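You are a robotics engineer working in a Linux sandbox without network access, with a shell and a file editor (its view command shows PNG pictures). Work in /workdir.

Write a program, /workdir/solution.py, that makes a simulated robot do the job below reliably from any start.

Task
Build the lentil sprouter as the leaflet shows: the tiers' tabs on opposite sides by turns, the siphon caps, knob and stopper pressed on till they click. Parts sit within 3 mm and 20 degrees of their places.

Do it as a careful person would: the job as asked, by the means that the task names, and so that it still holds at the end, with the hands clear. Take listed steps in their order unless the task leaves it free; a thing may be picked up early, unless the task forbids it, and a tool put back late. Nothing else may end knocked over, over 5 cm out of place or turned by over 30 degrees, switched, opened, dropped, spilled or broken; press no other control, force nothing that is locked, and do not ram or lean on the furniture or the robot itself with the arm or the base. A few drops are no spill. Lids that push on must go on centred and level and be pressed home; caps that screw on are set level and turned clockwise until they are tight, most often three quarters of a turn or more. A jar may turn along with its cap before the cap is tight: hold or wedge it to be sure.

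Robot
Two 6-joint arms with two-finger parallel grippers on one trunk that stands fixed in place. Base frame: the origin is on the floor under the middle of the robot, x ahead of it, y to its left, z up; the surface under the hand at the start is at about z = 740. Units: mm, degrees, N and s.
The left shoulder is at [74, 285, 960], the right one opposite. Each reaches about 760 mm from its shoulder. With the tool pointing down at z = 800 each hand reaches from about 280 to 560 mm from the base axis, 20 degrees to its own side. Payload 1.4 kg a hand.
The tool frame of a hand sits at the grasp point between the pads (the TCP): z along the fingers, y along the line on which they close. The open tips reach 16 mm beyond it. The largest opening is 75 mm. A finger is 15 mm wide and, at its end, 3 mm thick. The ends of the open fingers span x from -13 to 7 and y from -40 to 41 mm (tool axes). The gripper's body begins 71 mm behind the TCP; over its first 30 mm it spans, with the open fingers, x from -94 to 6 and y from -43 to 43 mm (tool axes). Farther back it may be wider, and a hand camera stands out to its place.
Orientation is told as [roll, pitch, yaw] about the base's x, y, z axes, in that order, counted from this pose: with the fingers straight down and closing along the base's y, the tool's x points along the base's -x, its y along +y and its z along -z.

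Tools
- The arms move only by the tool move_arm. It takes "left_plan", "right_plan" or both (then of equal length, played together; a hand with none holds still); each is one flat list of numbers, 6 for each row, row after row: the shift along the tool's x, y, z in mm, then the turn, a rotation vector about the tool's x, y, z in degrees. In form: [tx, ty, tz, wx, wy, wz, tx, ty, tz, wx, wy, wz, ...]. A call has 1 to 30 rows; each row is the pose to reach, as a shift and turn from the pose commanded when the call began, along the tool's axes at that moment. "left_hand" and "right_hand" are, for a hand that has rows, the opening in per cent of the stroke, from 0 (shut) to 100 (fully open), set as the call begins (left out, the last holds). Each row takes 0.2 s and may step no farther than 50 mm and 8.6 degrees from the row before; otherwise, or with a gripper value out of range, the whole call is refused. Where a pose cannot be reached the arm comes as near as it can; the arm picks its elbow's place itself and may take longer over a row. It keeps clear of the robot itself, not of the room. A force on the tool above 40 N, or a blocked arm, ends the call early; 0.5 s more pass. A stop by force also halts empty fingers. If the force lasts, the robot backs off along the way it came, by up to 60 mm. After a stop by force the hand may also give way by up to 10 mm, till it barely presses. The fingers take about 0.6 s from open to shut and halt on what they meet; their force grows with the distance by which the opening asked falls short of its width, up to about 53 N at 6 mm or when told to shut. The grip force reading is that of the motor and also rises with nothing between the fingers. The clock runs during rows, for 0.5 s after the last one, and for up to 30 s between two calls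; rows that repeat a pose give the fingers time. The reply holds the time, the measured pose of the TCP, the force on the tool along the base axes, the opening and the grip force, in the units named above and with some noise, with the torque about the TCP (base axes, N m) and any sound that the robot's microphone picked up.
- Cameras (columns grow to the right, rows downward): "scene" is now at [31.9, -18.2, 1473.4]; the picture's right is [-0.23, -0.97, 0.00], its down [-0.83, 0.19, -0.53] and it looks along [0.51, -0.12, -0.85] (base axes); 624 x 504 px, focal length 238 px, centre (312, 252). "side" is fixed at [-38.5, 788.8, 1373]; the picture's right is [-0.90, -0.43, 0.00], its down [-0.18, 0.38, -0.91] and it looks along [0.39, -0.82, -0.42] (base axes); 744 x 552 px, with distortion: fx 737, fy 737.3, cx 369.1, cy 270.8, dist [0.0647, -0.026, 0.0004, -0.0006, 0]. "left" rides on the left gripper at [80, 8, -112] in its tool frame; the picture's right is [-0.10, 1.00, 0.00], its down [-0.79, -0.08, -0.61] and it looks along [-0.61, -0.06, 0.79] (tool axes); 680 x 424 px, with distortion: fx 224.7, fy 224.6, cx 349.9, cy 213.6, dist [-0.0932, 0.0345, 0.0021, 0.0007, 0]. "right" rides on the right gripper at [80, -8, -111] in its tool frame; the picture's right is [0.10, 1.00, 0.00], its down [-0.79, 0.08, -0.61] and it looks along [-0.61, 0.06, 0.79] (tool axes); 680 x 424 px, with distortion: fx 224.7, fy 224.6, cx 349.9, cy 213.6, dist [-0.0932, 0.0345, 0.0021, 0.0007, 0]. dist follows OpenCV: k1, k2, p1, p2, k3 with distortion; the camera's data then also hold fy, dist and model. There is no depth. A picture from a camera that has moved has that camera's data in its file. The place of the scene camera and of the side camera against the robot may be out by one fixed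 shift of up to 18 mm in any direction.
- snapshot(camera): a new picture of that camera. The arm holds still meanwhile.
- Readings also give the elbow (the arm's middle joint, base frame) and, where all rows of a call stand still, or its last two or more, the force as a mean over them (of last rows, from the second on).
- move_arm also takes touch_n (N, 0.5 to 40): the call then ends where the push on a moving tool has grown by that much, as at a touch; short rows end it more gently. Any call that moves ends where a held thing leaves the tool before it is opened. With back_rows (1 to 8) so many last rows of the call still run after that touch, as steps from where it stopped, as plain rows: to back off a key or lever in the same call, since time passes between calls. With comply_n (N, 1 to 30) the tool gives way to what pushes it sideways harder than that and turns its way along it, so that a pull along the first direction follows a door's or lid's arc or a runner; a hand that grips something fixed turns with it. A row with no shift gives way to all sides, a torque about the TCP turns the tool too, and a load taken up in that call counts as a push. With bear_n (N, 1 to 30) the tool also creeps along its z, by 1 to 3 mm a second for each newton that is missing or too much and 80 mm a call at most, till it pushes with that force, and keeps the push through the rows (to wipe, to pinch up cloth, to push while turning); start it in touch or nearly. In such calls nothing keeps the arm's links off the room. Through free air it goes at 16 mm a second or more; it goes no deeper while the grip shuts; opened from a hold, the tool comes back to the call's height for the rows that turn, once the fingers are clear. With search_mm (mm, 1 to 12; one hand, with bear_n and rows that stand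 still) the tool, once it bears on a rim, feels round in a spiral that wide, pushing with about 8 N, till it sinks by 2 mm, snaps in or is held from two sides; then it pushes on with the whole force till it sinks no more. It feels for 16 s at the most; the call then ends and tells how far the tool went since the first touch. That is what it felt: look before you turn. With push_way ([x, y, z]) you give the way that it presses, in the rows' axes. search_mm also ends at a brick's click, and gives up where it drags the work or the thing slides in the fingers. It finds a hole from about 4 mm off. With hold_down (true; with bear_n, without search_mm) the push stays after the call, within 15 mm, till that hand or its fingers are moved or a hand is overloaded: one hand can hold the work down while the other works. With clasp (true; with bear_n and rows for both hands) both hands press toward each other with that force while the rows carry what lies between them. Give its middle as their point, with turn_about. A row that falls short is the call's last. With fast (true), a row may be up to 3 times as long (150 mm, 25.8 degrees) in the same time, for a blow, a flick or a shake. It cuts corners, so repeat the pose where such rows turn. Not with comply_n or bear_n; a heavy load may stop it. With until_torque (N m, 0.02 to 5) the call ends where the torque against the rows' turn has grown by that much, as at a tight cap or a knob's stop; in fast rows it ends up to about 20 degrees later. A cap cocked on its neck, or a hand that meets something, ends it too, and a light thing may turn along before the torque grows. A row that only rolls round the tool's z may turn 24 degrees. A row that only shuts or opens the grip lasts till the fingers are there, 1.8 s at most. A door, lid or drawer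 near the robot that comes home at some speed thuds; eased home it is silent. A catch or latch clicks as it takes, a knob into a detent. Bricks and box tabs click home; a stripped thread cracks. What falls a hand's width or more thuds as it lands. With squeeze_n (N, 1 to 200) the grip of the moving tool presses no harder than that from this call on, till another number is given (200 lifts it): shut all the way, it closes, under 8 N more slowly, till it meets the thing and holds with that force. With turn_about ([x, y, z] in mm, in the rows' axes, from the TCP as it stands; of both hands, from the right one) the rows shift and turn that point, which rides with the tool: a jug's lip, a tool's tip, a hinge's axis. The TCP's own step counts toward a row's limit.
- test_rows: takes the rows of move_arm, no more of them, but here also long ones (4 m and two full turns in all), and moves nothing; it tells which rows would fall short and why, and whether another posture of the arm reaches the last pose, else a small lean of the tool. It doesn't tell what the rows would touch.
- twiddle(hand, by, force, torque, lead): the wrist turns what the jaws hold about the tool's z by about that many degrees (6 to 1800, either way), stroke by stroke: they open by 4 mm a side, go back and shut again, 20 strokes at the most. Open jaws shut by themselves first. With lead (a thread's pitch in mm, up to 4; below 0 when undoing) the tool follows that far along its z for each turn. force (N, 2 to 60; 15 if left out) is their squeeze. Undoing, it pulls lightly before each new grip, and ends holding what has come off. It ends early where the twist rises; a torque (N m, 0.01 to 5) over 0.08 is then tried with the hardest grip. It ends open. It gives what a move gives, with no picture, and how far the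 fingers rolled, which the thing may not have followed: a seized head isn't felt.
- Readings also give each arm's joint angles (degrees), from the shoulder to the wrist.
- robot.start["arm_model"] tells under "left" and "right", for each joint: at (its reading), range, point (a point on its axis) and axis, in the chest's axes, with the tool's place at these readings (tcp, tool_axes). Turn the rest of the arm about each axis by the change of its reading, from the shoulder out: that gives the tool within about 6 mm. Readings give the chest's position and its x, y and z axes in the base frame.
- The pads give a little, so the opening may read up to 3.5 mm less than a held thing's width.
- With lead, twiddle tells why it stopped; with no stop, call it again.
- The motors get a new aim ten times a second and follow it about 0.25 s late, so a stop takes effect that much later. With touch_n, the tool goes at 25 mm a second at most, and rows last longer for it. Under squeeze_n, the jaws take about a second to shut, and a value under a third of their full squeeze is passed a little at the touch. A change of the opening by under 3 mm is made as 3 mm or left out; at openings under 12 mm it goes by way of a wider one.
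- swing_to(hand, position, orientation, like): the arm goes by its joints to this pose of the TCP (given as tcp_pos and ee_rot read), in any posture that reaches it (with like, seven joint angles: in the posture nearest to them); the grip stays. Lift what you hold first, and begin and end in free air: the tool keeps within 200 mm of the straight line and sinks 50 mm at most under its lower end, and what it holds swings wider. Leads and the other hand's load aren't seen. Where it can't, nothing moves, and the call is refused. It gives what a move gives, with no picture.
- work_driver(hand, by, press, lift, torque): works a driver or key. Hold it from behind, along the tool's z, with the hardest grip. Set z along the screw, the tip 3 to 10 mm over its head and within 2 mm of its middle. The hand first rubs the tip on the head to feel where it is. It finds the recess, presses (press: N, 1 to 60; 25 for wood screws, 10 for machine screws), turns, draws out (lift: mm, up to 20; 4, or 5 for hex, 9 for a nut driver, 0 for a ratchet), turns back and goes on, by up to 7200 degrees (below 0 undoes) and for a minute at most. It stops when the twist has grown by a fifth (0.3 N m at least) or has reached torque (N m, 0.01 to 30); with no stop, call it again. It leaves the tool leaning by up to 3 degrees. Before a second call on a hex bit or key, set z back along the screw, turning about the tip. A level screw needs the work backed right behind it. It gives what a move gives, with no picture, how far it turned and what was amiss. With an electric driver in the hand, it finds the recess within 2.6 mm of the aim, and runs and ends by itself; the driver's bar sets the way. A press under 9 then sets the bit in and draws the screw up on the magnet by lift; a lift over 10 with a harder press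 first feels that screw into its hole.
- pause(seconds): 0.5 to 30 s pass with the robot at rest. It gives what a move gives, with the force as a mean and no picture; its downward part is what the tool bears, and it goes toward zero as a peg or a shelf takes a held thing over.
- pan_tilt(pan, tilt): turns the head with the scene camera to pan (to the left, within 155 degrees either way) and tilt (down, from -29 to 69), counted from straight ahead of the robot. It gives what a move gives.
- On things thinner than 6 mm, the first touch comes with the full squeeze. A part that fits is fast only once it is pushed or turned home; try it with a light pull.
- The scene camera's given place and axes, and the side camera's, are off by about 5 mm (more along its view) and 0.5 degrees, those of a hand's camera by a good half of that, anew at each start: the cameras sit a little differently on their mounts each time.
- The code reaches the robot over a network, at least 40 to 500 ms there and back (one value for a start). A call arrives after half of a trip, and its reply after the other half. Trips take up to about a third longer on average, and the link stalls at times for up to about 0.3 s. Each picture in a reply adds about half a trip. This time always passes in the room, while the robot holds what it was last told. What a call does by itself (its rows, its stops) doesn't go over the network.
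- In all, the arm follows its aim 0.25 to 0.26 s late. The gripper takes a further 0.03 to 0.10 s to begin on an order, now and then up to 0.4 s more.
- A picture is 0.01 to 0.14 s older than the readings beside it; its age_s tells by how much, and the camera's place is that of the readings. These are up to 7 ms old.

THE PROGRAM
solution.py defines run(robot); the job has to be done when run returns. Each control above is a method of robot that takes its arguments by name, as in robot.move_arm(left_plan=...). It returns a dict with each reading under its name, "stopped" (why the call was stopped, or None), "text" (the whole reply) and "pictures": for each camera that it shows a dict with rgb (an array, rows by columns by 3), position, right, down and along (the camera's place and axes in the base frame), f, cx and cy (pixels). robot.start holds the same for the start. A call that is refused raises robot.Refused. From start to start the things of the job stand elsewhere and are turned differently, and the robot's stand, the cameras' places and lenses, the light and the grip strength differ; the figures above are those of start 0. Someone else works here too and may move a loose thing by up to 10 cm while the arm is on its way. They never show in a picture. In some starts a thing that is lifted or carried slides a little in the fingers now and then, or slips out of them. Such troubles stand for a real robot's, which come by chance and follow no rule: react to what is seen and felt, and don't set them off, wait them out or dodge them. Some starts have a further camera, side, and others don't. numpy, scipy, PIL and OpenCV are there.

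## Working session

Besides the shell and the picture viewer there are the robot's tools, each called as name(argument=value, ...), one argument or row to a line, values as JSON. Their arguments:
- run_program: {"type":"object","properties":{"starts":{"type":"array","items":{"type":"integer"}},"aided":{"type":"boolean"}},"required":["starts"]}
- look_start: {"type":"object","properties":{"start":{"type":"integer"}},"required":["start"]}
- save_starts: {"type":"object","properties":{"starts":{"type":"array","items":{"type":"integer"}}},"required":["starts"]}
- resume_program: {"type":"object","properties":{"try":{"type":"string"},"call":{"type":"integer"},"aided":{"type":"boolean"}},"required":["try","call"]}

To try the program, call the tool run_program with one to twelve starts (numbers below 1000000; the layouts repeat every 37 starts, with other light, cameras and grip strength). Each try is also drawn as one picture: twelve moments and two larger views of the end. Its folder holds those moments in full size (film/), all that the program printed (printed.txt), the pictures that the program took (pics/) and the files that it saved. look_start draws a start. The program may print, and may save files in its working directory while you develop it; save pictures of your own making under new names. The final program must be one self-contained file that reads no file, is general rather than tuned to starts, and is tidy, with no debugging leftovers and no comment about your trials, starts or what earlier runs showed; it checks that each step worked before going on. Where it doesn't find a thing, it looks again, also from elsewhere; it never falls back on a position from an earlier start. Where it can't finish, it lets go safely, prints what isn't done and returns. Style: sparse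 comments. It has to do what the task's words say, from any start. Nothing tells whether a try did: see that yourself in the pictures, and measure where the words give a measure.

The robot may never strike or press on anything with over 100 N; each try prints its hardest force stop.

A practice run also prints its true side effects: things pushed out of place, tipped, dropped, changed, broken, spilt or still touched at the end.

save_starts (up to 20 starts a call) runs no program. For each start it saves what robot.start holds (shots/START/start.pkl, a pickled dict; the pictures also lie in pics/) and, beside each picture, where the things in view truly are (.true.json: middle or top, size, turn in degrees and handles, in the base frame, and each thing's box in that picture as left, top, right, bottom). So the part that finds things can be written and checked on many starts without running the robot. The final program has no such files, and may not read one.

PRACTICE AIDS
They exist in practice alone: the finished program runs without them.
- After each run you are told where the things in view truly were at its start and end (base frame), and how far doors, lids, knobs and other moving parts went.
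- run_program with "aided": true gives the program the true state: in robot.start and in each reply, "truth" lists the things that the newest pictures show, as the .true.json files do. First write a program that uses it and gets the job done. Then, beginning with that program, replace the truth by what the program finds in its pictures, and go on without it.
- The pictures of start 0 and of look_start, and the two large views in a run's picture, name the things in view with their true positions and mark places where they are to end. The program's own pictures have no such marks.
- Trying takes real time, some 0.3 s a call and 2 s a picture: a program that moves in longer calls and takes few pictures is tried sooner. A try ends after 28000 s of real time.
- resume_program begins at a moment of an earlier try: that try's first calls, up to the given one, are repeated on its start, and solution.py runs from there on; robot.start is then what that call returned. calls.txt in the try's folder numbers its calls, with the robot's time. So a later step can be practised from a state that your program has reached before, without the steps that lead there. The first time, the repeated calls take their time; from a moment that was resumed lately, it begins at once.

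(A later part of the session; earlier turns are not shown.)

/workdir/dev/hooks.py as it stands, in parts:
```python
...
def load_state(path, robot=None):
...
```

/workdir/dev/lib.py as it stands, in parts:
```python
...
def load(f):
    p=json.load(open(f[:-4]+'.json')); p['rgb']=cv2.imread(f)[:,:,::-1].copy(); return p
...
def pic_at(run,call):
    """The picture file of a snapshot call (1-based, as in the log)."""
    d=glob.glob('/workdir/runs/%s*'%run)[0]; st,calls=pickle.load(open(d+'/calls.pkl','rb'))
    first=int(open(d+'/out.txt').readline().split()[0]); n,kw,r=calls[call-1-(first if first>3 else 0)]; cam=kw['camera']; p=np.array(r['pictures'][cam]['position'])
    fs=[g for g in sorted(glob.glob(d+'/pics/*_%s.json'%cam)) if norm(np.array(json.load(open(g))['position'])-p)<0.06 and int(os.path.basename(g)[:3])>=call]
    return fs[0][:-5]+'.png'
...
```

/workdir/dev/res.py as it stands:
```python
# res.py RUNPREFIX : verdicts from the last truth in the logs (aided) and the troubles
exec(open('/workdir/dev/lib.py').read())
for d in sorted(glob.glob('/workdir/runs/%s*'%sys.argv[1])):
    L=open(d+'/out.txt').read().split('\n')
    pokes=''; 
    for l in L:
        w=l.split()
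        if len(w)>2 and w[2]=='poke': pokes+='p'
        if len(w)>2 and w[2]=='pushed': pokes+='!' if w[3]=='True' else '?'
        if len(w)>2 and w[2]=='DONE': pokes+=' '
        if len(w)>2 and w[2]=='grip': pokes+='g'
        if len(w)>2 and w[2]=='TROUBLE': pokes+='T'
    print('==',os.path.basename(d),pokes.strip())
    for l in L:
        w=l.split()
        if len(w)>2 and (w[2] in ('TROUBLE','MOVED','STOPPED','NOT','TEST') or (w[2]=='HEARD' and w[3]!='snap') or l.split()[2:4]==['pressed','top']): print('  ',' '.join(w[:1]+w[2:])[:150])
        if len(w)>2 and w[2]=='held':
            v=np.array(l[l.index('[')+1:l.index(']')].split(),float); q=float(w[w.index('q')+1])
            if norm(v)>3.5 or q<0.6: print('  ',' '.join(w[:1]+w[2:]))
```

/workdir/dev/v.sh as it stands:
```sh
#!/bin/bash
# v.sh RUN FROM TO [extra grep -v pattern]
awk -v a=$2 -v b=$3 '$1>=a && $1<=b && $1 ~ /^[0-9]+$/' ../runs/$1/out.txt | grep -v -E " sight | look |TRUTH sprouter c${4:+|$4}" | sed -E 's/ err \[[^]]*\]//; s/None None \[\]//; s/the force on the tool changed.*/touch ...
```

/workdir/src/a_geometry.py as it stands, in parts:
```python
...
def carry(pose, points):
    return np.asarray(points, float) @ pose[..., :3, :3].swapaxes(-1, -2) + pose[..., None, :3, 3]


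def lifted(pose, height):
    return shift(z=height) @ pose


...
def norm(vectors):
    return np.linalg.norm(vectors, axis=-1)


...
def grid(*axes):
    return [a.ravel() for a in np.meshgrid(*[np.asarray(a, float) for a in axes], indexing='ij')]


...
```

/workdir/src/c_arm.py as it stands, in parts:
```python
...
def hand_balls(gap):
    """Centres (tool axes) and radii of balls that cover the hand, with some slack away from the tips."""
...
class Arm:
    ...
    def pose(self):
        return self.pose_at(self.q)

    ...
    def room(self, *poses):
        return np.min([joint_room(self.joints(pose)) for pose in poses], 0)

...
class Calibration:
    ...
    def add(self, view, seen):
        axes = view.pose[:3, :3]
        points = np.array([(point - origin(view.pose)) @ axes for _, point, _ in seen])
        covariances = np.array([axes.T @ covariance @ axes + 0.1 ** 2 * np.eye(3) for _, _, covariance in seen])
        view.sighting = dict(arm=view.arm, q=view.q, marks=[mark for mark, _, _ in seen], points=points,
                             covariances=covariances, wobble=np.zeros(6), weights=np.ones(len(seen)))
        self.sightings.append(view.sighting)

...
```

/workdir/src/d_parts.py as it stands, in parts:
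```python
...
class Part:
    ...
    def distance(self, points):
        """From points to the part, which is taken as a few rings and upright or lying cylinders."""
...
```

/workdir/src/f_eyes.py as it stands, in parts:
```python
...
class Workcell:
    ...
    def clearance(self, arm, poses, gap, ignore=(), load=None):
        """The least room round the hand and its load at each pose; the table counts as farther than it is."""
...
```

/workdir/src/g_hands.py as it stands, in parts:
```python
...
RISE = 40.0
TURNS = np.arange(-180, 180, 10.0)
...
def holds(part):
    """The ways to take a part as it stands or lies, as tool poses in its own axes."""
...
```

run_program(
  starts=[28,29,30,31,32,33,34,35],
  aided=true,
)

```text
start 28: the program ran to its end; ended at 487 s after 332 calls; force stops 0; side effects: none; picture: runs/033_start28/film.png
truly, at the start (base frame, mm): sprouter catch bowl middle [508.0, -118.0, 765.0], turned -89.0 degrees; green sprouting tier middle [540.0, -290.0, 761.0], turned -9.0 degrees; yellow sprouting tier middle [382.0, 132.0, 761.0], turned 40.0 degrees; orange sprouting tier middle [536.0, 68.0, 761.0], turned 18.0 degrees; sprouter lid middle [333.0, -366.0, 752.0], turned 171.0 degrees; siphon cap middle [447.0, -5.0, 751.0], turned -111.0 degrees; siphon cap middle [381.0, -162.0, 751.0], turned -70.0 degrees; siphon cap middle [411.0, -224.0, 749.0], turned -152.0 degrees; wooden lid knob middle [310.0, -162.0, 754.0], turned 175.0 degrees; filler stopper middle [352.0, -234.0, 752.0], turned 55.0 degrees; wing nut middle [310.0, 399.0, 750.0], turned -59.0 degrees; wing nut middle [309.0, 484.0, 750.0], turned -119.0 degrees; stuffer crosshead middle [402.0, 320.0, 751.0], turned -85.0 degrees;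 vent cap middle [307.0, 259.0, 748.0], turned -89.0 degrees; stuffing nozzle middle [339.0, 584.0, 751.0], turned -89.0 degrees; stuffer piston middle [541.0, 352.0, 822.0], turned -149.0 degrees
truly, at the end (base frame, mm): sprouter catch bowl middle [508.0, -118.0, 765.0], turned -89.0 degrees; green sprouting tier middle [508.0, -129.0, 805.0], turned -90.0 degrees; yellow sprouting tier middle [509.0, -110.0, 841.0], turned 89.0 degrees; orange sprouting tier middle [507.0, -130.0, 877.0], turned -92.0 degrees; sprouter lid middle [333.0, -366.0, 752.0], turned 171.0 degrees; siphon cap middle [507.0, -144.0, 877.0], turned -104.0 degrees; siphon cap middle [509.0, -96.0, 841.0], turned -34.0 degrees; siphon cap middle [508.0, -143.0, 805.0], turned 20.0 degrees; wooden lid knob middle [310.0, -162.0, 754.0], turned 175.0 degrees; filler stopper middle [352.0, -234.0, 752.0], turned 55.0 degrees; wing nut middle [309.0, 484.0, 750.0], turned -119.0 degrees; wing nut middle [310.0, 399.0, 750.0], turned -59.0 degrees; stuffing nozzle middle [339.0, 584.0, 751.0], turned -89.0 degrees; vent cap middle [307.0, 259.0, 748.0], turned -89.0 degrees; stuffer crosshead middle [402.0, 320.0, 751.0], turned -85.0 degrees; stuffer stand middle [500.0, 512.0, 824.0], turned -89.0 degrees
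Trouble: neither hand can take the lid.
Trouble: neither hand can take the lid.
Trouble: the arm cannot get there.
Trouble: the arm cannot get there.
Trouble: the arm cannot get there.
Trouble: the arm cannot get there.
Trouble: the arm cannot get there.
Trouble: the arm cannot get there.
Trouble: the arm cannot get there.
Trouble: the arm cannot get there.
Trouble: the arm cannot get there.
Trouble: the arm cannot get there.
The hand could not be drawn back.
Not done: putting the lid on, pressing the knob on, pressing the stopper on.
calls 332 time 486.9 cpu 58

start 29: the program ran to its end; ended at 654 s after 432 calls; force stops 0; side effects: none; picture: runs/033_start29/film.png
truly, at the start (base frame, mm): sprouter catch bowl middle [507.0, -263.0, 765.0], turned -112.0 degrees; green sprouting tier middle [540.0, -431.0, 761.0], turned -9.0 degrees; yellow sprouting tier middle [379.0, -12.0, 761.0], turned -144.0 degrees; orange sprouting tier middle [535.0, -88.0, 761.0], turned 11.0 degrees; sprouter lid middle [360.0, -513.0, 752.0], turned -32.0 degrees; siphon cap middle [359.0, -143.0, 749.0], turned -128.0 degrees; siphon cap middle [371.0, -302.0, 749.0], turned 70.0 degrees; siphon cap middle [449.0, -356.0, 749.0], turned 71.0 degrees; wooden lid knob middle [299.0, -120.0, 754.0], turned -76.0 degrees; filler stopper middle [317.0, -406.0, 752.0], turned -108.0 degrees; wing nut middle [309.0, 343.0, 750.0], turned -119.0 degrees; stuffing nozzle middle [339.0, 443.0, 751.0], turned -89.0 degrees; wing nut middle [310.0, 258.0, 750.0], turned -59.0 degrees; stuffer stand middle [500.0, 370.0, 824.0], turned -89.0 degrees; stuffer crosshead middle [402.0, 179.0, 751.0], turned -85.0 degrees; stuffer piston middle [541.0, 211.0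, 822.0], turned -149.0 degrees
truly, at the end (base frame, mm): sprouter catch bowl middle [507.0, -263.0, 765.0], turned -112.0 degrees; green sprouting tier middle [508.0, -273.0, 805.0], turned -89.0 degrees; yellow sprouting tier middle [506.0, -253.0, 841.0], turned 92.0 degrees; orange sprouting tier middle [507.0, -273.0, 877.0], turned -87.0 degrees; sprouter lid middle [507.0, -262.0, 904.0], turned -88.0 degrees; siphon cap middle [508.0, -287.0, 877.0], turned -26.0 degrees; siphon cap middle [506.0, -240.0, 841.0], turned 96.0 degrees; siphon cap middle [508.0, -287.0, 805.0], turned -150.0 degrees; wooden lid knob middle [507.0, -262.0, 916.0], turned 26.0 degrees; filler stopper middle [508.0, -297.0, 915.0], turned -16.0 degrees; stuffing nozzle middle [339.0, 443.0, 751.0], turned -89.0 degrees; wing nut middle [309.0, 343.0, 750.0], turned -119.0 degrees; wing nut middle [310.0, 258.0, 750.0], turned -59.0 degrees; piston seal middle [401.0, 569.0, 745.0], turned -89.0 degrees
The sprouter is built.
calls 432 time 653.8 cpu 69

start 30: the program ran to its end; ended at 633 s after 413 calls; force stops 0; side effects: none; picture: runs/033_start30/film.png
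truly, at the start (base frame, mm): sprouter catch bowl middle [508.0, -118.0, 765.0], turned -89.0 degrees; green sprouting tier middle [540.0, -290.0, 761.0], turned -9.0 degrees; yellow sprouting tier middle [353.0, 117.0, 761.0], turned 82.0 degrees; orange sprouting tier middle [526.0, 65.0, 761.0], turned 33.0 degrees; sprouter lid middle [372.0, -372.0, 752.0], turned -19.0 degrees; siphon cap middle [430.0, -11.0, 749.0], turned -70.0 degrees; siphon cap middle [409.0, -215.0, 751.0], turned -91.0 degrees; siphon cap middle [346.0, -203.0, 751.0], turned -87.0 degrees; wooden lid knob middle [357.0, -55.0, 754.0], turned -125.0 degrees; filler stopper middle [332.0, -151.0, 752.0], turned 170.0 degrees; vent cap middle [307.0, 259.0, 748.0], turned -89.0 degrees; hand wheel middle [497.0, 257.0, 752.0], turned -89.0 degrees; stuffer crosshead middle [402.0, 320.0, 751.0], turned -85.0 degrees; wing nut middle [310.0, 399.0, 750.0], turned -59.0 degrees
truly, at the end (base frame, mm): sprouter catch bowl middle [508.0, -118.0, 765.0], turned -89.0 degrees; green sprouting tier middle [509.0, -128.0, 805.0], turned -89.0 degrees; yellow sprouting tier middle [507.0, -109.0, 841.0], turned 92.0 degrees; orange sprouting tier middle [508.0, -129.0, 877.0], turned -87.0 degrees; sprouter lid middle [508.0, -119.0, 904.0], turned -86.0 degrees; siphon cap middle [509.0, -142.0, 805.0], turned 53.0 degrees; siphon cap middle [507.0, -95.0, 841.0], turned -119.0 degrees; siphon cap middle [509.0, -143.0, 877.0], turned -5.0 degrees; wooden lid knob middle [508.0, -119.0, 916.0], turned -31.0 degrees; filler stopper middle [511.0, -154.0, 915.0], turned -97.0 degrees; wing nut middle [309.0, 484.0, 750.0], turned -119.0 degrees; wing nut middle [310.0, 399.0, 750.0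], turned -59.0 degrees; stuffing nozzle middle [339.0, 584.0, 751.0], turned -89.0 degrees; vent cap middle [307.0, 259.0, 748.0], turned -89.0 degrees; stuffer crosshead middle [402.0, 320.0, 751.0], turned -85.0 degrees; stuffer stand middle [500.0, 512.0, 824.0], turned -89.0 degrees
The sprouter is built.
calls 413 time 633.2 cpu 46

start 31: the program ran to its end; ended at 718 s after 463 calls; force stops 0; side effects: none; picture: runs/033_start31/film.png
truly, at the start (base frame, mm): sprouter catch bowl middle [579.0, -189.0, 765.0], turned -89.0 degrees; green sprouting tier middle [611.0, -360.0, 761.0], turned -9.0 degrees; yellow sprouting tier middle [420.0, 13.0, 761.0], turned 72.0 degrees; orange sprouting tier middle [606.0, -17.0, 761.0], turned 11.0 degrees; sprouter lid middle [435.0, -408.0, 752.0], turned -129.0 degrees; siphon cap middle [507.0, -92.0, 749.0], turned 124.0 degrees; siphon cap middle [432.0, -174.0, 751.0], turned -93.0 degrees; siphon cap middle [375.0, -160.0, 749.0], turned -7.0 degrees; wooden lid knob middle [419.0, -259.0, 754.0], turned -42.0 degrees; filler stopper middle [395.0, -204.0, 752.0], turned -118.0 degrees; wing nut middle [380.0, 413.0, 750.0], turned -119.0 degrees; wing nut middle [381.0, 328.0, 750.0], turned -59.0 degrees; stuffing nozzle middle [410.0, 514.0, 751.0], turned -89.0 degrees; vent cap middle [378.0, 188.0, 748.0], turned -89.0 degrees; stuffer crosshead middle [472.0, 250.0, 751.0], turned -85.0 degrees; stuffer stand middle [570.0, 441.0, 824.0], turned -89.0 degrees
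truly, at the end (base frame, mm): sprouter catch bowl middle [511.0, -244.0, 765.0], turned -89.0 degrees; green sprouting tier middle [511.0, -254.0, 805.0], turned -90.0 degrees; yellow sprouting tier middle [511.0, -235.0, 841.0], turned 91.0 degrees; orange sprouting tier middle [512.0, -255.0, 877.0], turned -89.0 degrees; sprouter lid middle [511.0, -244.0, 904.0], turned -90.0 degrees; siphon cap middle [511.0, -221.0, 841.0], turned 93.0 degrees; siphon cap middle [511.0, -268.0, 805.0], turned -153.0 degrees; siphon cap middle [512.0, -269.0, 877.0], turned 38.0 degrees; wooden lid knob middle [511.0, -244.0, 916.0], turned -133.0 degrees; filler stopper middle [511.0, -279.0, 915.0], turned -139.0 degrees; wing nut middle [380.0, 413.0, 750.0], turned -119.0 degrees; wing nut middle [381.0, 328.0, 750.0], turned -59.0 degrees; stuffing nozzle middle [410.0, 514.0, 751.0], turned -89.0 degrees; vent cap middle [378.0, 188.0, 748.0], turned -89.0 degrees
The sprouter is built.
calls 463 time 718.1 cpu 66

start 32: the program ran to its end; ended at 611 s after 354 calls; force stops 0; side effects: none; picture: runs/033_start32/film.png
truly, at the start (base frame, mm): sprouter catch bowl middle [508.0, -118.0, 765.0], turned -89.0 degrees; green sprouting tier middle [561.0, -355.0, 761.0], turned 141.0 degrees; yellow sprouting tier middle [366.0, 122.0, 761.0], turned 36.0 degrees; orange sprouting tier middle [535.0, 54.0, 761.0], turned 11.0 degrees; sprouter lid middle [336.0, -306.0, 752.0], turned 62.0 degrees; siphon cap middle [352.0, -18.0, 751.0], turned -94.0 degrees; siphon cap middle [344.0, -83.0, 749.0], turned 107.0 degrees; siphon cap middle [326.0, -155.0, 749.0], turned -139.0 degrees; wooden lid knob middle [285.0, -107.0, 754.0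], turned -26.0 degrees; filler stopper middle [277.0, -229.0, 752.0], turned -43.0 degrees; vent cap middle [307.0, 259.0, 748.0], turned -89.0 degrees; hand wheel middle [497.0, 257.0, 752.0], turned -89.0 degrees; stuffer crosshead middle [402.0, 320.0, 751.0], turned -85.0 degrees; wing nut middle [310.0, 399.0, 750.0], turned -59.0 degrees
truly, at the end (base frame, mm): sprouter catch bowl middle [508.0, -118.0, 765.0], turned -89.0 degrees; green sprouting tier middle [508.0, -128.0, 805.0], turned -90.0 degrees; yellow sprouting tier middle [507.0, -109.0, 841.0], turned 91.0 degrees; orange sprouting tier middle [508.0, -129.0, 877.0], turned -83.0 degrees; sprouter lid middle [336.0, -306.0, 752.0], turned 62.0 degrees; siphon cap middle [510.0, -143.0, 877.0], turned 162.0 degrees; siphon cap middle [508.0, -142.0, 805.0], turned 60.0 degrees; siphon cap middle [507.0, -95.0, 841.0], turned 93.0 degrees; wooden lid knob middle [285.0, -107.0, 754.0], turned -26.0 degrees; filler stopper middle [277.0, -229.0, 752.0], turned -43.0 degrees; wing nut middle [309.0, 484.0, 750.0], turned -119.0 degrees; wing nut middle [310.0, 399.0, 750.0], turned -59.0 degrees; stuffing nozzle middle [339.0, 584.0, 751.0], turned -89.0 degrees; vent cap middle [307.0, 259.0, 748.0], turned -89.0 degrees; stuffer crosshead middle [402.0, 320.0, 751.0], turned -85.0 degrees; stuffer stand middle [500.0, 512.0, 824.0], turned -89.0 degrees
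Trouble: neither hand can take the lid.
Trouble: neither hand can take the lid.
Trouble: neither hand can take the lid.
Trouble: neither hand can take the lid.
Trouble: neither hand can take the lid.
Trouble: neither hand can take the lid.
Not done: putting the lid on, pressing the knob on, pressing the stopper on.
calls 354 time 611.2 cpu 62

start 33: the program ran to its end; ended at 691 s after 422 calls; force stops 0; side effects: none; picture: runs/033_start33/film.png
truly, at the start (base frame, mm): sprouter catch bowl middle [508.0, -189.0, 765.0], turned -89.0 degrees; green sprouting tier middle [543.0, -364.0, 761.0], turned -17.0 degrees; yellow sprouting tier middle [355.0, 50.0, 761.0], turned 38.0 degrees; orange sprouting tier middle [546.0, 47.0, 761.0], turned 41.0 degrees; sprouter lid middle [356.0, -405.0, 752.0], turned 36.0 degrees; siphon cap middle [413.0, -78.0, 751.0], turned -93.0 degrees; siphon cap middle [372.0, -182.0, 751.0], turned -81.0 degrees; siphon cap middle [409.0, -259.0, 749.0], turned -43.0 degrees; wooden lid knob middle [300.0, -160.0, 754.0], turned 127.0 degrees; filler stopper middle [351.0, -252.0, 752.0], turned 117.0 degrees; vent cap middle [307.0, 188.0, 748.0], turned -89.0 degrees; hand wheel middle [497.0, 186.0, 752.0], turned -89.0 degrees; stuffer crosshead middle [401.0, 250.0, 751.0], turned -85.0 degrees; wing nut middle [310.0, 328.0, 750.0], turned -59.0 degrees
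truly, at the end (base frame, mm): sprouter catch bowl middle [508.0, -189.0, 765.0], turned -89.0 degrees; green sprouting tier middle [509.0, -198.0, 805.0], turned -90.0 degrees; yellow sprouting tier middle [509.0, -179.0, 841.0], turned 91.0 degrees; orange sprouting tier middle [510.0, -200.0, 877.0], turned -85.0 degrees; sprouter lid middle [508.0, -189.0, 904.0], turned -85.0 degrees; siphon cap middle [511.0, -214.0, 877.0], turned -99.0 degrees; siphon cap middle [509.0, -165.0, 841.0], turned 151.0 degrees; siphon cap middle [509.0, -212.0, 805.0], turned 49.0 degrees; wooden lid knob middle [508.0, -189.0, 916.0], turned -128.0 degrees; filler stopper middle [511.0, -224.0, 915.0], turned -150.0 degrees; wing nut middle [309.0, 413.0, 750.0], turned -119.0 degrees; stuffing nozzle middle [339.0, 514.0, 751.0], turned -89.0 degrees; wing nut middle [310.0, 328.0, 750.0], turned -59.0 degrees; vent cap middle [307.0, 188.0, 748.0], turned -89.0 degrees; piston seal middle [401.0, 640.0, 745.0], turned -89.0 degrees; stuffer crosshead middle [401.0, 250.0, 751.0], turned -85.0 degrees
Trouble: the siphon cap has been moved.
The sprouter is built.
calls 422 time 690.8 cpu 56

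start 34: the program ran to its end; ended at 960 s after 567 calls; force stops 0; side effects: none; picture: runs/033_start34/film.png
truly, at the start (base frame, mm): sprouter catch bowl middle [499.0, -109.0, 765.0], turned -80.0 degrees; green sprouting tier middle [540.0, -289.0, 761.0], turned -9.0 degrees; yellow sprouting tier middle [358.0, 132.0, 761.0], turned 57.0 degrees; orange sprouting tier middle [533.0, 66.0, 761.0], turned 11.0 degrees; sprouter lid middle [364.0, -361.0, 752.0], turned 145.0 degrees; siphon cap middle [375.0, -184.0, 749.0], turned 103.0 degrees; siphon cap middle [390.0, -5.0, 749.0], turned -46.0 degrees; siphon cap middle [288.0, -82.0, 749.0], turned -145.0 degrees; wooden lid knob middle [320.0, -10.0, 754.0], turned 119.0 degrees; filler stopper middle [273.0, 9.0, 752.0], turned 122.0 degrees; wing nut middle [310.0, 399.0, 750.0], turned -59.0 degrees; wing nut middle [309.0, 484.0, 750.0], turned -119.0 degrees; stuffer crosshead middle [401.0, 320.0, 751.0], turned -85.0 degrees; vent cap middle [307.0, 259.0, 748.0], turned -89.0 degrees; stuffing nozzle middle [339.0, 585.0, 751.0], turned -89.0 degrees; stuffer stand middle [500.0, 512.0, 824.0], turned -89.0 degrees
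truly, at the end (base frame, mm): sprouter catch bowl middle [427.0, -110.0, 765.0], turned -78.0 degrees; green sprouting tier middle [428.0, -120.0, 805.0], turned -87.0 degrees; yellow sprouting tier middle [427.0, -100.0, 841.0], turned 92.0 degrees; orange sprouting tier middle [428.0, -120.0, 877.0], turned -89.0 degrees; sprouter lid middle [427.0, -109.0, 904.0], turned -88.0 degrees; siphon cap middle [427.0, -86.0, 841.0], turned 92.0 degrees; siphon cap middle [428.0, -134.0, 877.0], turned -121.0 degrees; siphon cap middle [429.0, -134.0, 805.0], turned -91.0 degrees; wooden lid knob middle [427.0, -109.0, 916.0], turned 101.0 degrees; filler stopper middle [428.0, -144.0, 915.0], turned 84.0 degrees; wing nut middle [309.0, 484.0, 750.0], turned -119.0 degrees; wing nut middle [310.0, 399.0, 750.0], turned -59.0 degrees; stuffing nozzle middle [339.0, 585.0, 751.0], turned -89.0 degrees; vent cap middle [307.0, 259.0, 748.0], turned -89.0 degrees; stuffer crosshead middle [401.0, 320.0, 751.0], turned -85.0 degrees; stuffer stand middle [500.0, 512.0, 824.0], turned -89.0 degrees
Trouble: the green tier does not sit right.
The sprouter is built.
calls 567 time 959.5 cpu 77

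start 35: the program ran to its end; ended at 580 s after 386 calls; force stops 0; side effects: none; picture: runs/033_start35/film.png
truly, at the start (base frame, mm): sprouter catch bowl middle [648.0, -192.0, 765.0], turned -102.0 degrees; green sprouting tier middle [682.0, -360.0, 761.0], turned -9.0 degrees; yellow sprouting tier middle [496.0, 26.0, 761.0], turned 45.0 degrees; orange sprouting tier middle [677.0, -17.0, 761.0], turned 11.0 degrees; sprouter lid middle [499.0, -420.0, 752.0], turned -58.0 degrees; siphon cap middle [561.0, -76.0, 749.0], turned -52.0 degrees; siphon cap middle [500.0, -121.0, 751.0], turned -113.0 degrees; siphon cap middle [537.0, -143.0, 749.0], turned 60.0 degrees; wooden lid knob middle [447.0, -158.0, 754.0], turned 30.0 degrees; filler stopper middle [552.0, -328.0, 752.0], turned -123.0 degrees; vent cap middle [449.0, 188.0, 748.0], turned -89.0 degrees; stuffer crosshead middle [543.0, 250.0, 751.0], turned -85.0 degrees; wing nut middle [452.0, 328.0, 750.0], turned -59.0 degrees
truly, at the end (base frame, mm): sprouter catch bowl middle [648.0, -192.0, 765.0], turned -102.0 degrees; green sprouting tier middle [647.0, -202.0, 805.0], turned -87.0 degrees; yellow sprouting tier middle [647.0, -181.0, 841.0], turned 92.0 degrees; orange sprouting tier middle [649.0, -202.0, 877.0], turned -84.0 degrees; sprouter lid middle [647.0, -192.0, 904.0], turned -87.0 degrees; siphon cap middle [647.0, -167.0, 841.0], turned 81.0 degrees; wooden lid knob middle [647.0, -192.0, 916.0], turned 122.0 degrees; filler stopper middle [648.0, -227.0, 915.0], turned -31.0 degrees; wing nut middle [451.0, 413.0, 750.0], turned -119.0 degrees; wing nut middle [452.0, 328.0, 750.0], turned -59.0 degrees; stuffing nozzle middle [480.0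, 514.0, 751.0], turned -89.0 degrees
The sprouter is built.
calls 386 time 579.6 cpu 52
```

```bash
cd /workdir/dev; python res.py 033 | grep -v " held "
```

```text
== 033_start28 gp gggp! gp gp! gp gp! TTTTTTTTTTTT
   64 MOVED [('siphon cap', array([ 56.51, -11.26, -2.19]))] GONE [] of 5
   65 MOVED [('siphon cap', array([ 56.36, -10.91, -2.41]))] GONE [] of 5
   307 TROUBLE neither hand can take the lid
   311 TROUBLE neither hand can take the lid
   313 TROUBLE the arm cannot get there
   315 TROUBLE the arm cannot get there
   317 TROUBLE the arm cannot get there
   319 TROUBLE the arm cannot get there
   321 TROUBLE the arm cannot get there
   323 TROUBLE the arm cannot get there
   325 TROUBLE the arm cannot get there
   327 TROUBLE the arm cannot get there
   329 TROUBLE the arm cannot get there
   331 TROUBLE the arm cannot get there
== 033_start29 gpgp ggp! gp ggp! gp ggp! gp gp! gp!
== 033_start30 gp ggp! gp gp! gpgp gp! gpgp gp! gp!
== 033_start31 g gp gpppppp! gp gggp! gp ggp! gp gp! gp!
== 033_start32 gp ggp! gp ggp! gp gp! TTTTTT
   322 TROUBLE neither hand can take the lid
   328 TROUBLE neither hand can take the lid
   334 TROUBLE neither hand can take the lid
   339 TROUBLE neither hand can take the lid
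   344 TROUBLE neither hand can take the lid
   349 TROUBLE neither hand can take the lid
== 033_start33 gp ggp! gpp Tgp! gp gp! gp gp! gp!
   165 MOVED [] GONE ['siphon cap'] of 2
   165 TROUBLE the siphon cap has been moved
== 033_start34 gggpgpgpgpgpgpgpT ggp! gp gp! gp gp! gp gp! gp!
   26 MOVED [('bowl', array([-70.8 , -1.19, -0.75]))] GONE [] of 3
   27 MOVED [('bowl', array([-70.82, -1.19, -0.74]))] GONE [] of 3
   264 TROUBLE the green tier does not sit right
== 033_start35 gp ggp! gp ggp! gp gp! gp gp! gp!
```

```bash
cd /workdir/dev; cat > e17.py <<'E'
exec(open('lib.py').read())
for run in sys.argv[1:]:
    c=load_state(glob.glob('../runs/%s/state*done8*'%run)[0]); part=c.lid; arm=c.main
    ways=holds(part); picks=part.pose@ways; yaw,lean,_=grid(TURNS,np.arange(-5,56,5),(0,))
    hb=hand_balls(part.kind.opening); own=(part.distance(carry(picks,hb[0]))-hb[1]).min(-1)
    reach=arm.room(picks,lifted(picks,RISE)); room=np.min([c.clearance(arm,lifted(picks,h),g,[part]) for h,g in ((0,9),(0,24),(20,24))],0)
    print(run,'lid',part.middle,part.yaw,part.turn_known,'ok own',(own>2).sum(),'reach',(reach>0).sum(),'room',(room>1.5).sum(),'all',((own>2)&(reach>0)&(room>1.5)).sum())
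    for l in np.arange(-5,56,5):
        m=lean==l; print('%3d'%l,''.join('#' if o>2 and r>0 and k>1.5 else 'o' if r>0 and k>1.5 else 'c' if r>0 else '.' for o,r,k in zip(own[m],reach[m],room[m])))
    print([ (p.name,p.middle) for p in c.parts if p.mark and not p.built])
E
python e17.py 033_start28 033_start32; W=260 ./v.sh 033_start28 304 316 TRUTH
```

```text
033_start28 lid [572.1  364.01 745.5 ] 0.0 False ok own 0 reach 0 room 212 all 0
 -5 ....................................
  0 ....................................
  5 ....................................
 10 ....................................
 15 ....................................
 20 ....................................
 25 ....................................
 30 ....................................
 35 ....................................
 40 ....................................
 45 ....................................
 50 ....................................
 55 ....................................
[('lid', array([572.1 , 364.01, 745.5 ])), ('knob', array([ 319.25, -158.46,  753.92])), ('stopper', array([ 361.24, -229.96,  751.86]))]
033_start32 lid [527.14 359.04 745.5 ] 0.0 False ok own 0 reach 0 room 289 all 0
 -5 ....................................
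  0 ....................................
  5 ....................................
 10 ....................................
 15 ....................................
 20 ....................................
 25 ....................................
 30 ....................................
 35 ....................................
 40 ....................................
 45 ....................................
 50 ....................................
 55 ....................................
[('lid', array([527.14, 359.04, 745.5 ])), ('knob', array([ 290.25, -104.28,  753.82])), ('stopper', array([ 283.97, -226.22,  751.84]))]
304 468.1 find lid 0.67 0.00 [341.13 -362.14 740. ]
304 468.1 travel right [364.86 -254.77 956.08] [23.82 22.3 89.35 82.51 108.56 -52.61] cost 212 lack 0 of 27
306 473.6 play right 10 {} -> [366.12 -254.01 955.98] F [-0.6 -0.5 -0.1] gap 74.5 
307 473.6 turn lid d 332 strength 1.31 hole 1.31 tab 0.00 rival 0.08 yaw 169.5 -> 169.7 r 34.5
307 473.6 TROUBLE neither hand can take the lid 
308 473.6 travel right [375.31 -299.62 972.01] [10.95 19.97 85.44 83.14 100.69 -51.47] cost 62 lack 0 of 27
310 476.6 play right 7 {} -> [376.2 -301.56 972.22] F [0.8 0. -0.4] gap 74.5 
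311 476.6 turn lid d 333 strength 2.35 hole 1.46 tab 0.00 rival 0.12 yaw 171.0 -> 170.7 r 34.5
311 476.6 TROUBLE neither hand can take the lid 
313 478.6 play right 5 {} -> [376.02 -302.12 994.88] F [0.3 0. -0.2] gap 74.5 None None ['right hand out of reach, approached as far as the arm can: row 4 (row 4: joint 4 at its end (1 is at the shoulder); short by 11.0 mm and 0.0 degrees)']
313 478.6 TROUBLE the arm cannot get there 
315 479.5 play right 3 {} -> [375.82 -302.21 996.38] F [0.5 0.3 0.1] gap 74.5 None None ['right hand out of reach, approached as far as the arm can: row 1 (row 1: joint 4 at its end (1 is at the shoulder); short by 7.0 mm and 0.0 degrees)']
315 479.5 TROUBLE the arm cannot get there 
```

```bash
cd /workdir/dev; grep -E "choose|nested|poke|set down|make room|bowl sites" ../runs/033_start34/out.txt | awk '$1<300' | tr -s ' ' | cut -c1-190; echo; grep -h " confirm " ../runs/03[23]*/out.txt | awk '{print $4, ($5=="cap"?$6:$5)}' | sort -k1,1 -k2,2n | awk '{a[$1]=a[$1]" "$2} END{for(k in a) print k, a[k]}' | tr ' ' '\n' | uniq -c | awk '{printf "%s×%s ", $2,$1}'; echo; grep -h " find " ../runs/033_start28/out.txt | head -30 | tr -s ' ' | cut -c1-80 | tr '\n' ';'
```

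```text
 27 51.7 make room siphon cap 113.58427397274318
 34 71.5 choose right siphon cap 78 merit 188 of 376, cost 27 lean 36 [ 50.11 48.89 89.03 39.16 124.32 86.22] [ 37.12 41.48 116.62 46.86 108.46 -53.03]
 50 107.5 set down [-0.52 -1.64 1.27]
 54 112.0 make room siphon cap 0.0
 60 122.7 choose right siphon cap 55 merit 232 of 439, cost 7 lean 42 [ 4.37 36.99 115.18 35.5 47.22 -96.51] [ 32.84 33.28 131.45 12.35 118.34 -95.54]
 75 154.2 set down [ 2.4 -0.35 -0.08]
 83 169.2 choose right green tier 302 merit 254 of 469, cost 0 lean 10 [ -5.19 58.32 63.52 49.7 86.41 -12.93] [ 26. 28.1 105.65 48.68 98.8 98.76]
108 213.8 poke [0. 0. 0.] [-0.42 0.17 -4.5 ]
113 224.3 nested [ 1.36 0.68 -2.62] tilt [3.26 0.22] q 0.85 yaw -91.9 of -90.0
114 224.3 choose right green tier 519 merit 254 of 469, cost 0 lean 10 [ 24.13 49.21 70.17 57.63 79.81 -60.92] [ 24.54 49.17 70.08 58.01 79.69 -62.44]
132 251.3 poke [0. 0. 0.] [ 0.63 -0.92 -6.16]
138 261.3 nested [ 0.58 0.81 -1.36] tilt [1.64 1.64] q 0.81 yaw -90.4 of -90.0
139 261.3 choose right green tier 518 merit 254 of 469, cost 0 lean 10 [ 24.42 49.47 69.62 57.99 79.66 -62.2 ] [ 24.54 49.14 70.08 57.9 79.64 -62.45]
156 287.0 poke [0. 0. 0.] [ 0.1 1.25 -5.76]
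162 297.1 nested [ 1.04 1.77 -2.23] tilt [2.78 0.21] q 0.90 yaw -88.1 of -90.0
163 297.1 choose right green tier 518 merit 254 of 469, cost 0 lean 10 [ 24.69 49.6 69.39 58.44 79.47 -64.25] [ 24.51 49.09 70.16 57.88 79.6 -62.47]
182 325.6 poke [0. 0. 0.] [-0.38 -0.51 -5.49]
187 334.7 nested [ 0.89 0.09 -2.27] tilt [2.4 0.42] q 0.89 yaw -88.8 of -90.0
188 334.7 choose right green tier 519 merit 254 of 469, cost 0 lean 10 [ 24.43 49.45 69.72 58.13 79.53 -63.63] [ 24.49 49.19 70.05 57.87 79.62 -62.4 ]
207 363.5 poke [0. 0. 0.] [ 0.75 0.53 -5.5 ]
214 374.4 nested [ 0.58 0.69 -1.78] tilt [2.26 1.19] q 0.84 yaw -90.5 of -90.0
215 374.4 choose right green tier 518 merit 254 of 469, cost 0 lean 10 [ 24.33 49.35 69.94 57.74 79.64 -62.11] [ 24.49 49.14 70.18 57.76 79.62 -62.4 ]
232 400.1 poke [0. 0. 0.] [ 0.07 0.83 -5.05]
240 412.0 nested [ 0.87 0.43 -1.94] tilt [2.35 0.93] q 0.80 yaw -90.0 of -90.0
241 412.0 choose right green tier 518 merit 254 of 469, cost 0 lean 10 [ 24.28 49.37 69.86 57.89 79.59 -62.62] [ 24.45 49.08 70.25 57.77 79.6 -62.47]
260 440.8 poke [0. 0. 0.] [ 0.62 -0.34 -4.96]
270 455.9 nested [ 1.42 0.35 -1.77] tilt [1.86 0.24] q 0.88 yaw -89.6 of -90.0
277 467.9 choose right siphon cap 58 merit 202 of 338, cost 20 lean -12 [41.77 47.58 94.22 51.15 87.65 6.41] [ 11.01 36.51 133.81 -38.83 113.49 22.37]
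294 503.8 set down [3.78 0.39 0.88]

stopper×1 ×1 0.12×3 0.14×1 0.15×2 0.16×2 0.17×1 0.18×2 0.19×1 0.20×1 0.27×1 knob×1 ×1 0.01×2 0.02×5 0.03×3 0.04×3 0.05×1 0.06×1 siphon×1 ×1 0.00×1 0.01×5 0.02×6 0.03×4 0.04×5 0.05×6 0.06×6 0.07×8 0.08×3 0.09×5 0.10×4 0.11×3 0.13×3 0.14×2 0.16×1 0.17×4 0.18×3 0.19×2 0.21×1 0.22×2 0.23×1 0.25×1 0.26×1 0.27×1 0.30×2 0.32×1 0.33×2 0.34×3 0.35×1 0.36×3 0.37×1 0.38×1 0.39×1 0.40×1 0.43×1 0.47×1 0.48×1 
 5 6.5 find bowl 1.00 0.00 [ 524.1 -115.99 740. ]; 5 6.5 find bowl 0.59 0.00 [ 348.1 -367.99 740. ]; 5 6.5 find green tier 0.86 0.00 [ 552.1 -287.99 740. ]; 5 6.5 find yellow tier 0.86 0.00 [388.1 132.01 740. ]; 5 6.5 find orange tier 0.73 0.00 [544.1 72.01 740. ]; 5 6.5 find lid 0.64 0.00 [572.1 364.01 740. ]; 5 6.5 find lid 0.64 0.00 [ 344.1 -363.99 740. ]; 5 6.5 find lid 0.50 0.00 [512.1 264.01 740. ]; 23 31.4 find siphon cap 0.99 0.18 [454.1 -3.49 740. ]; 23 31.4 find siphon cap 0.97 0.24 [ 389.1 -160.99 740. ]; 23 31.4 find siphon cap 0.96 0.09 [ 416.6 -220.99 740. ]; 23 31.4 find siphon cap 0.76 0.46 [396.6 374.01 740. ]; 23 31.4 find siphon cap 0.64 0.48 [416.6 254.01 740. ]; 23 31.4 find siphon cap 0.99 0.18 [454.1 -3.49 740. ]; 23 31.4 find siphon cap 0.97 0.24 [ 389.1 -160.99 740. ]; 23 31.4 find siphon cap 0.76 0.46 [396.6 374.01 740. ]; 23 31.4 find siphon cap 0.64 0.48 [416.6 254.01 740. ]; 23 31.4 find siphon cap 0.97 0.24 [ 389.1 -160.99 740. ]; 23 31.4 find siphon cap 0.76 0.46 [396.6 374.01 740. ]; 23 31.4 find siphon cap 0.64 0.48 [416.6 254.01 740. ]; 23 31.4 find knob 0.86 0.02 [ 316.6 -160.99 740. ]; 23 31.4 find stopper 0.89 0.03 [ 359.1 -230.99 740. ]; 23 31.4 find stopper 0.72 0.72 [314.1 251.51 740. ];304 468.1 find lid 0.67 0.00 [ 341.13 -362.14 740. ];
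```

```bash
cd /workdir/dev; python - <<'E'
exec(open('lib.py').read())
import re
res={}; nest=[]
for d in sorted(glob.glob('../runs/029*')+glob.glob('../runs/03[123]*')):
    st,calls=pickle.load(open(d+'/calls.pkl','rb'))
    done=set()
    for l in open(d+'/out.txt'):
        w=l.split()
        if len(w)>2 and w[2]=='nested':
            a=re.findall(r'\[([^]]*)\]',l); m=np.array(a[0].split(),float); t=np.array(a[1].split(),float); nest.append((m[2]+52*np.sin(np.radians(norm(t))),norm(m[:2]),norm(t),m[2]))
        if len(w)>2 and w[2]=='find':
            k=int(w[0]); foot=np.array(l[l.index('[')+1:l.index(']')].split(),float); s,m=map(float,l[:l.index('[')].split()[-2:]); name=' '.join(l[:l.index('[')].split()[3:-2])
            if (k,name,tuple(foot)) in done: continue
            done.add((k,name,tuple(foot)))
            things=[t for n,kw,r in calls[max(k-40,0):k+8] for t in r.get('truth') or []]+(st['truth'] if k<30 else [])
            key={'lid':'sprouter lid','bowl':'bowl'}.get(name,name.split()[0])
            ok=any(key in t['name'] and norm((np.array(t['centre'])-foot)[:2])<40 for t in things)
            res.setdefault((name if 'tier' not in name else 'tier',ok),[]).append(round(s-m/2,2))
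for k in sorted(res): v=np.sort(res[k]); print(k,len(v),v[:10] if k[1] else v[::-1][:10])
nest=np.array(nest); print(len(nest),np.sort(nest,0)[::-1][:8].T,np.sort(nest,0)[:3].T)
E
```

```text
('bowl', False) 41 [0.75 0.75 0.75 0.75 0.75 0.75 0.75 0.73 0.73 0.73]
('bowl', True) 28 [0.96 0.98 0.99 0.99 0.99 0.99 0.99 1.   1.   1.  ]
('knob', False) 2 [0.13 0.12]
('knob', True) 28 [0.85 0.87 0.88 0.89 0.91 0.91 0.91 0.91 0.92 0.93]
('lid', False) 49 [0.64 0.64 0.63 0.63 0.63 0.63 0.63 0.62 0.62 0.62]
('lid', True) 29 [0.64 0.64 0.64 0.66 0.67 0.67 0.68 0.71 0.79 0.79]
('siphon cap', False) 58 [0.56 0.54 0.54 0.53 0.53 0.53 0.51 0.51 0.48 0.47]
('siphon cap', True) 94 [0.75 0.77 0.77 0.8  0.8  0.8  0.81 0.81 0.83 0.83]
('stopper', False) 24 [0.56 0.49 0.48 0.48 0.44 0.44 0.44 0.41 0.4  0.4 ]
('stopper', True) 30 [0.66 0.69 0.74 0.8  0.82 0.82 0.85 0.86 0.86 0.87]
('tier', True) 93 [0.57 0.65 0.65 0.68 0.68 0.69 0.69 0.7  0.7  0.71]
124 [[2.69 2.43 2.32 1.8  1.77 1.64 1.6  1.6 ]
 [3.48 3.47 3.45 3.21 3.18 2.8  2.77 2.75]
 [3.27 2.79 2.55 2.53 2.44 2.32 2.19 1.95]
 [1.14 1.1  1.06 0.97 0.95 0.94 0.9  0.9 ]] [[-0.8  -0.56 -0.45]
 [ 0.02  0.18  0.27]
 [ 0.02  0.07  0.08]
 [-2.62 -2.44 -2.27]]
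```

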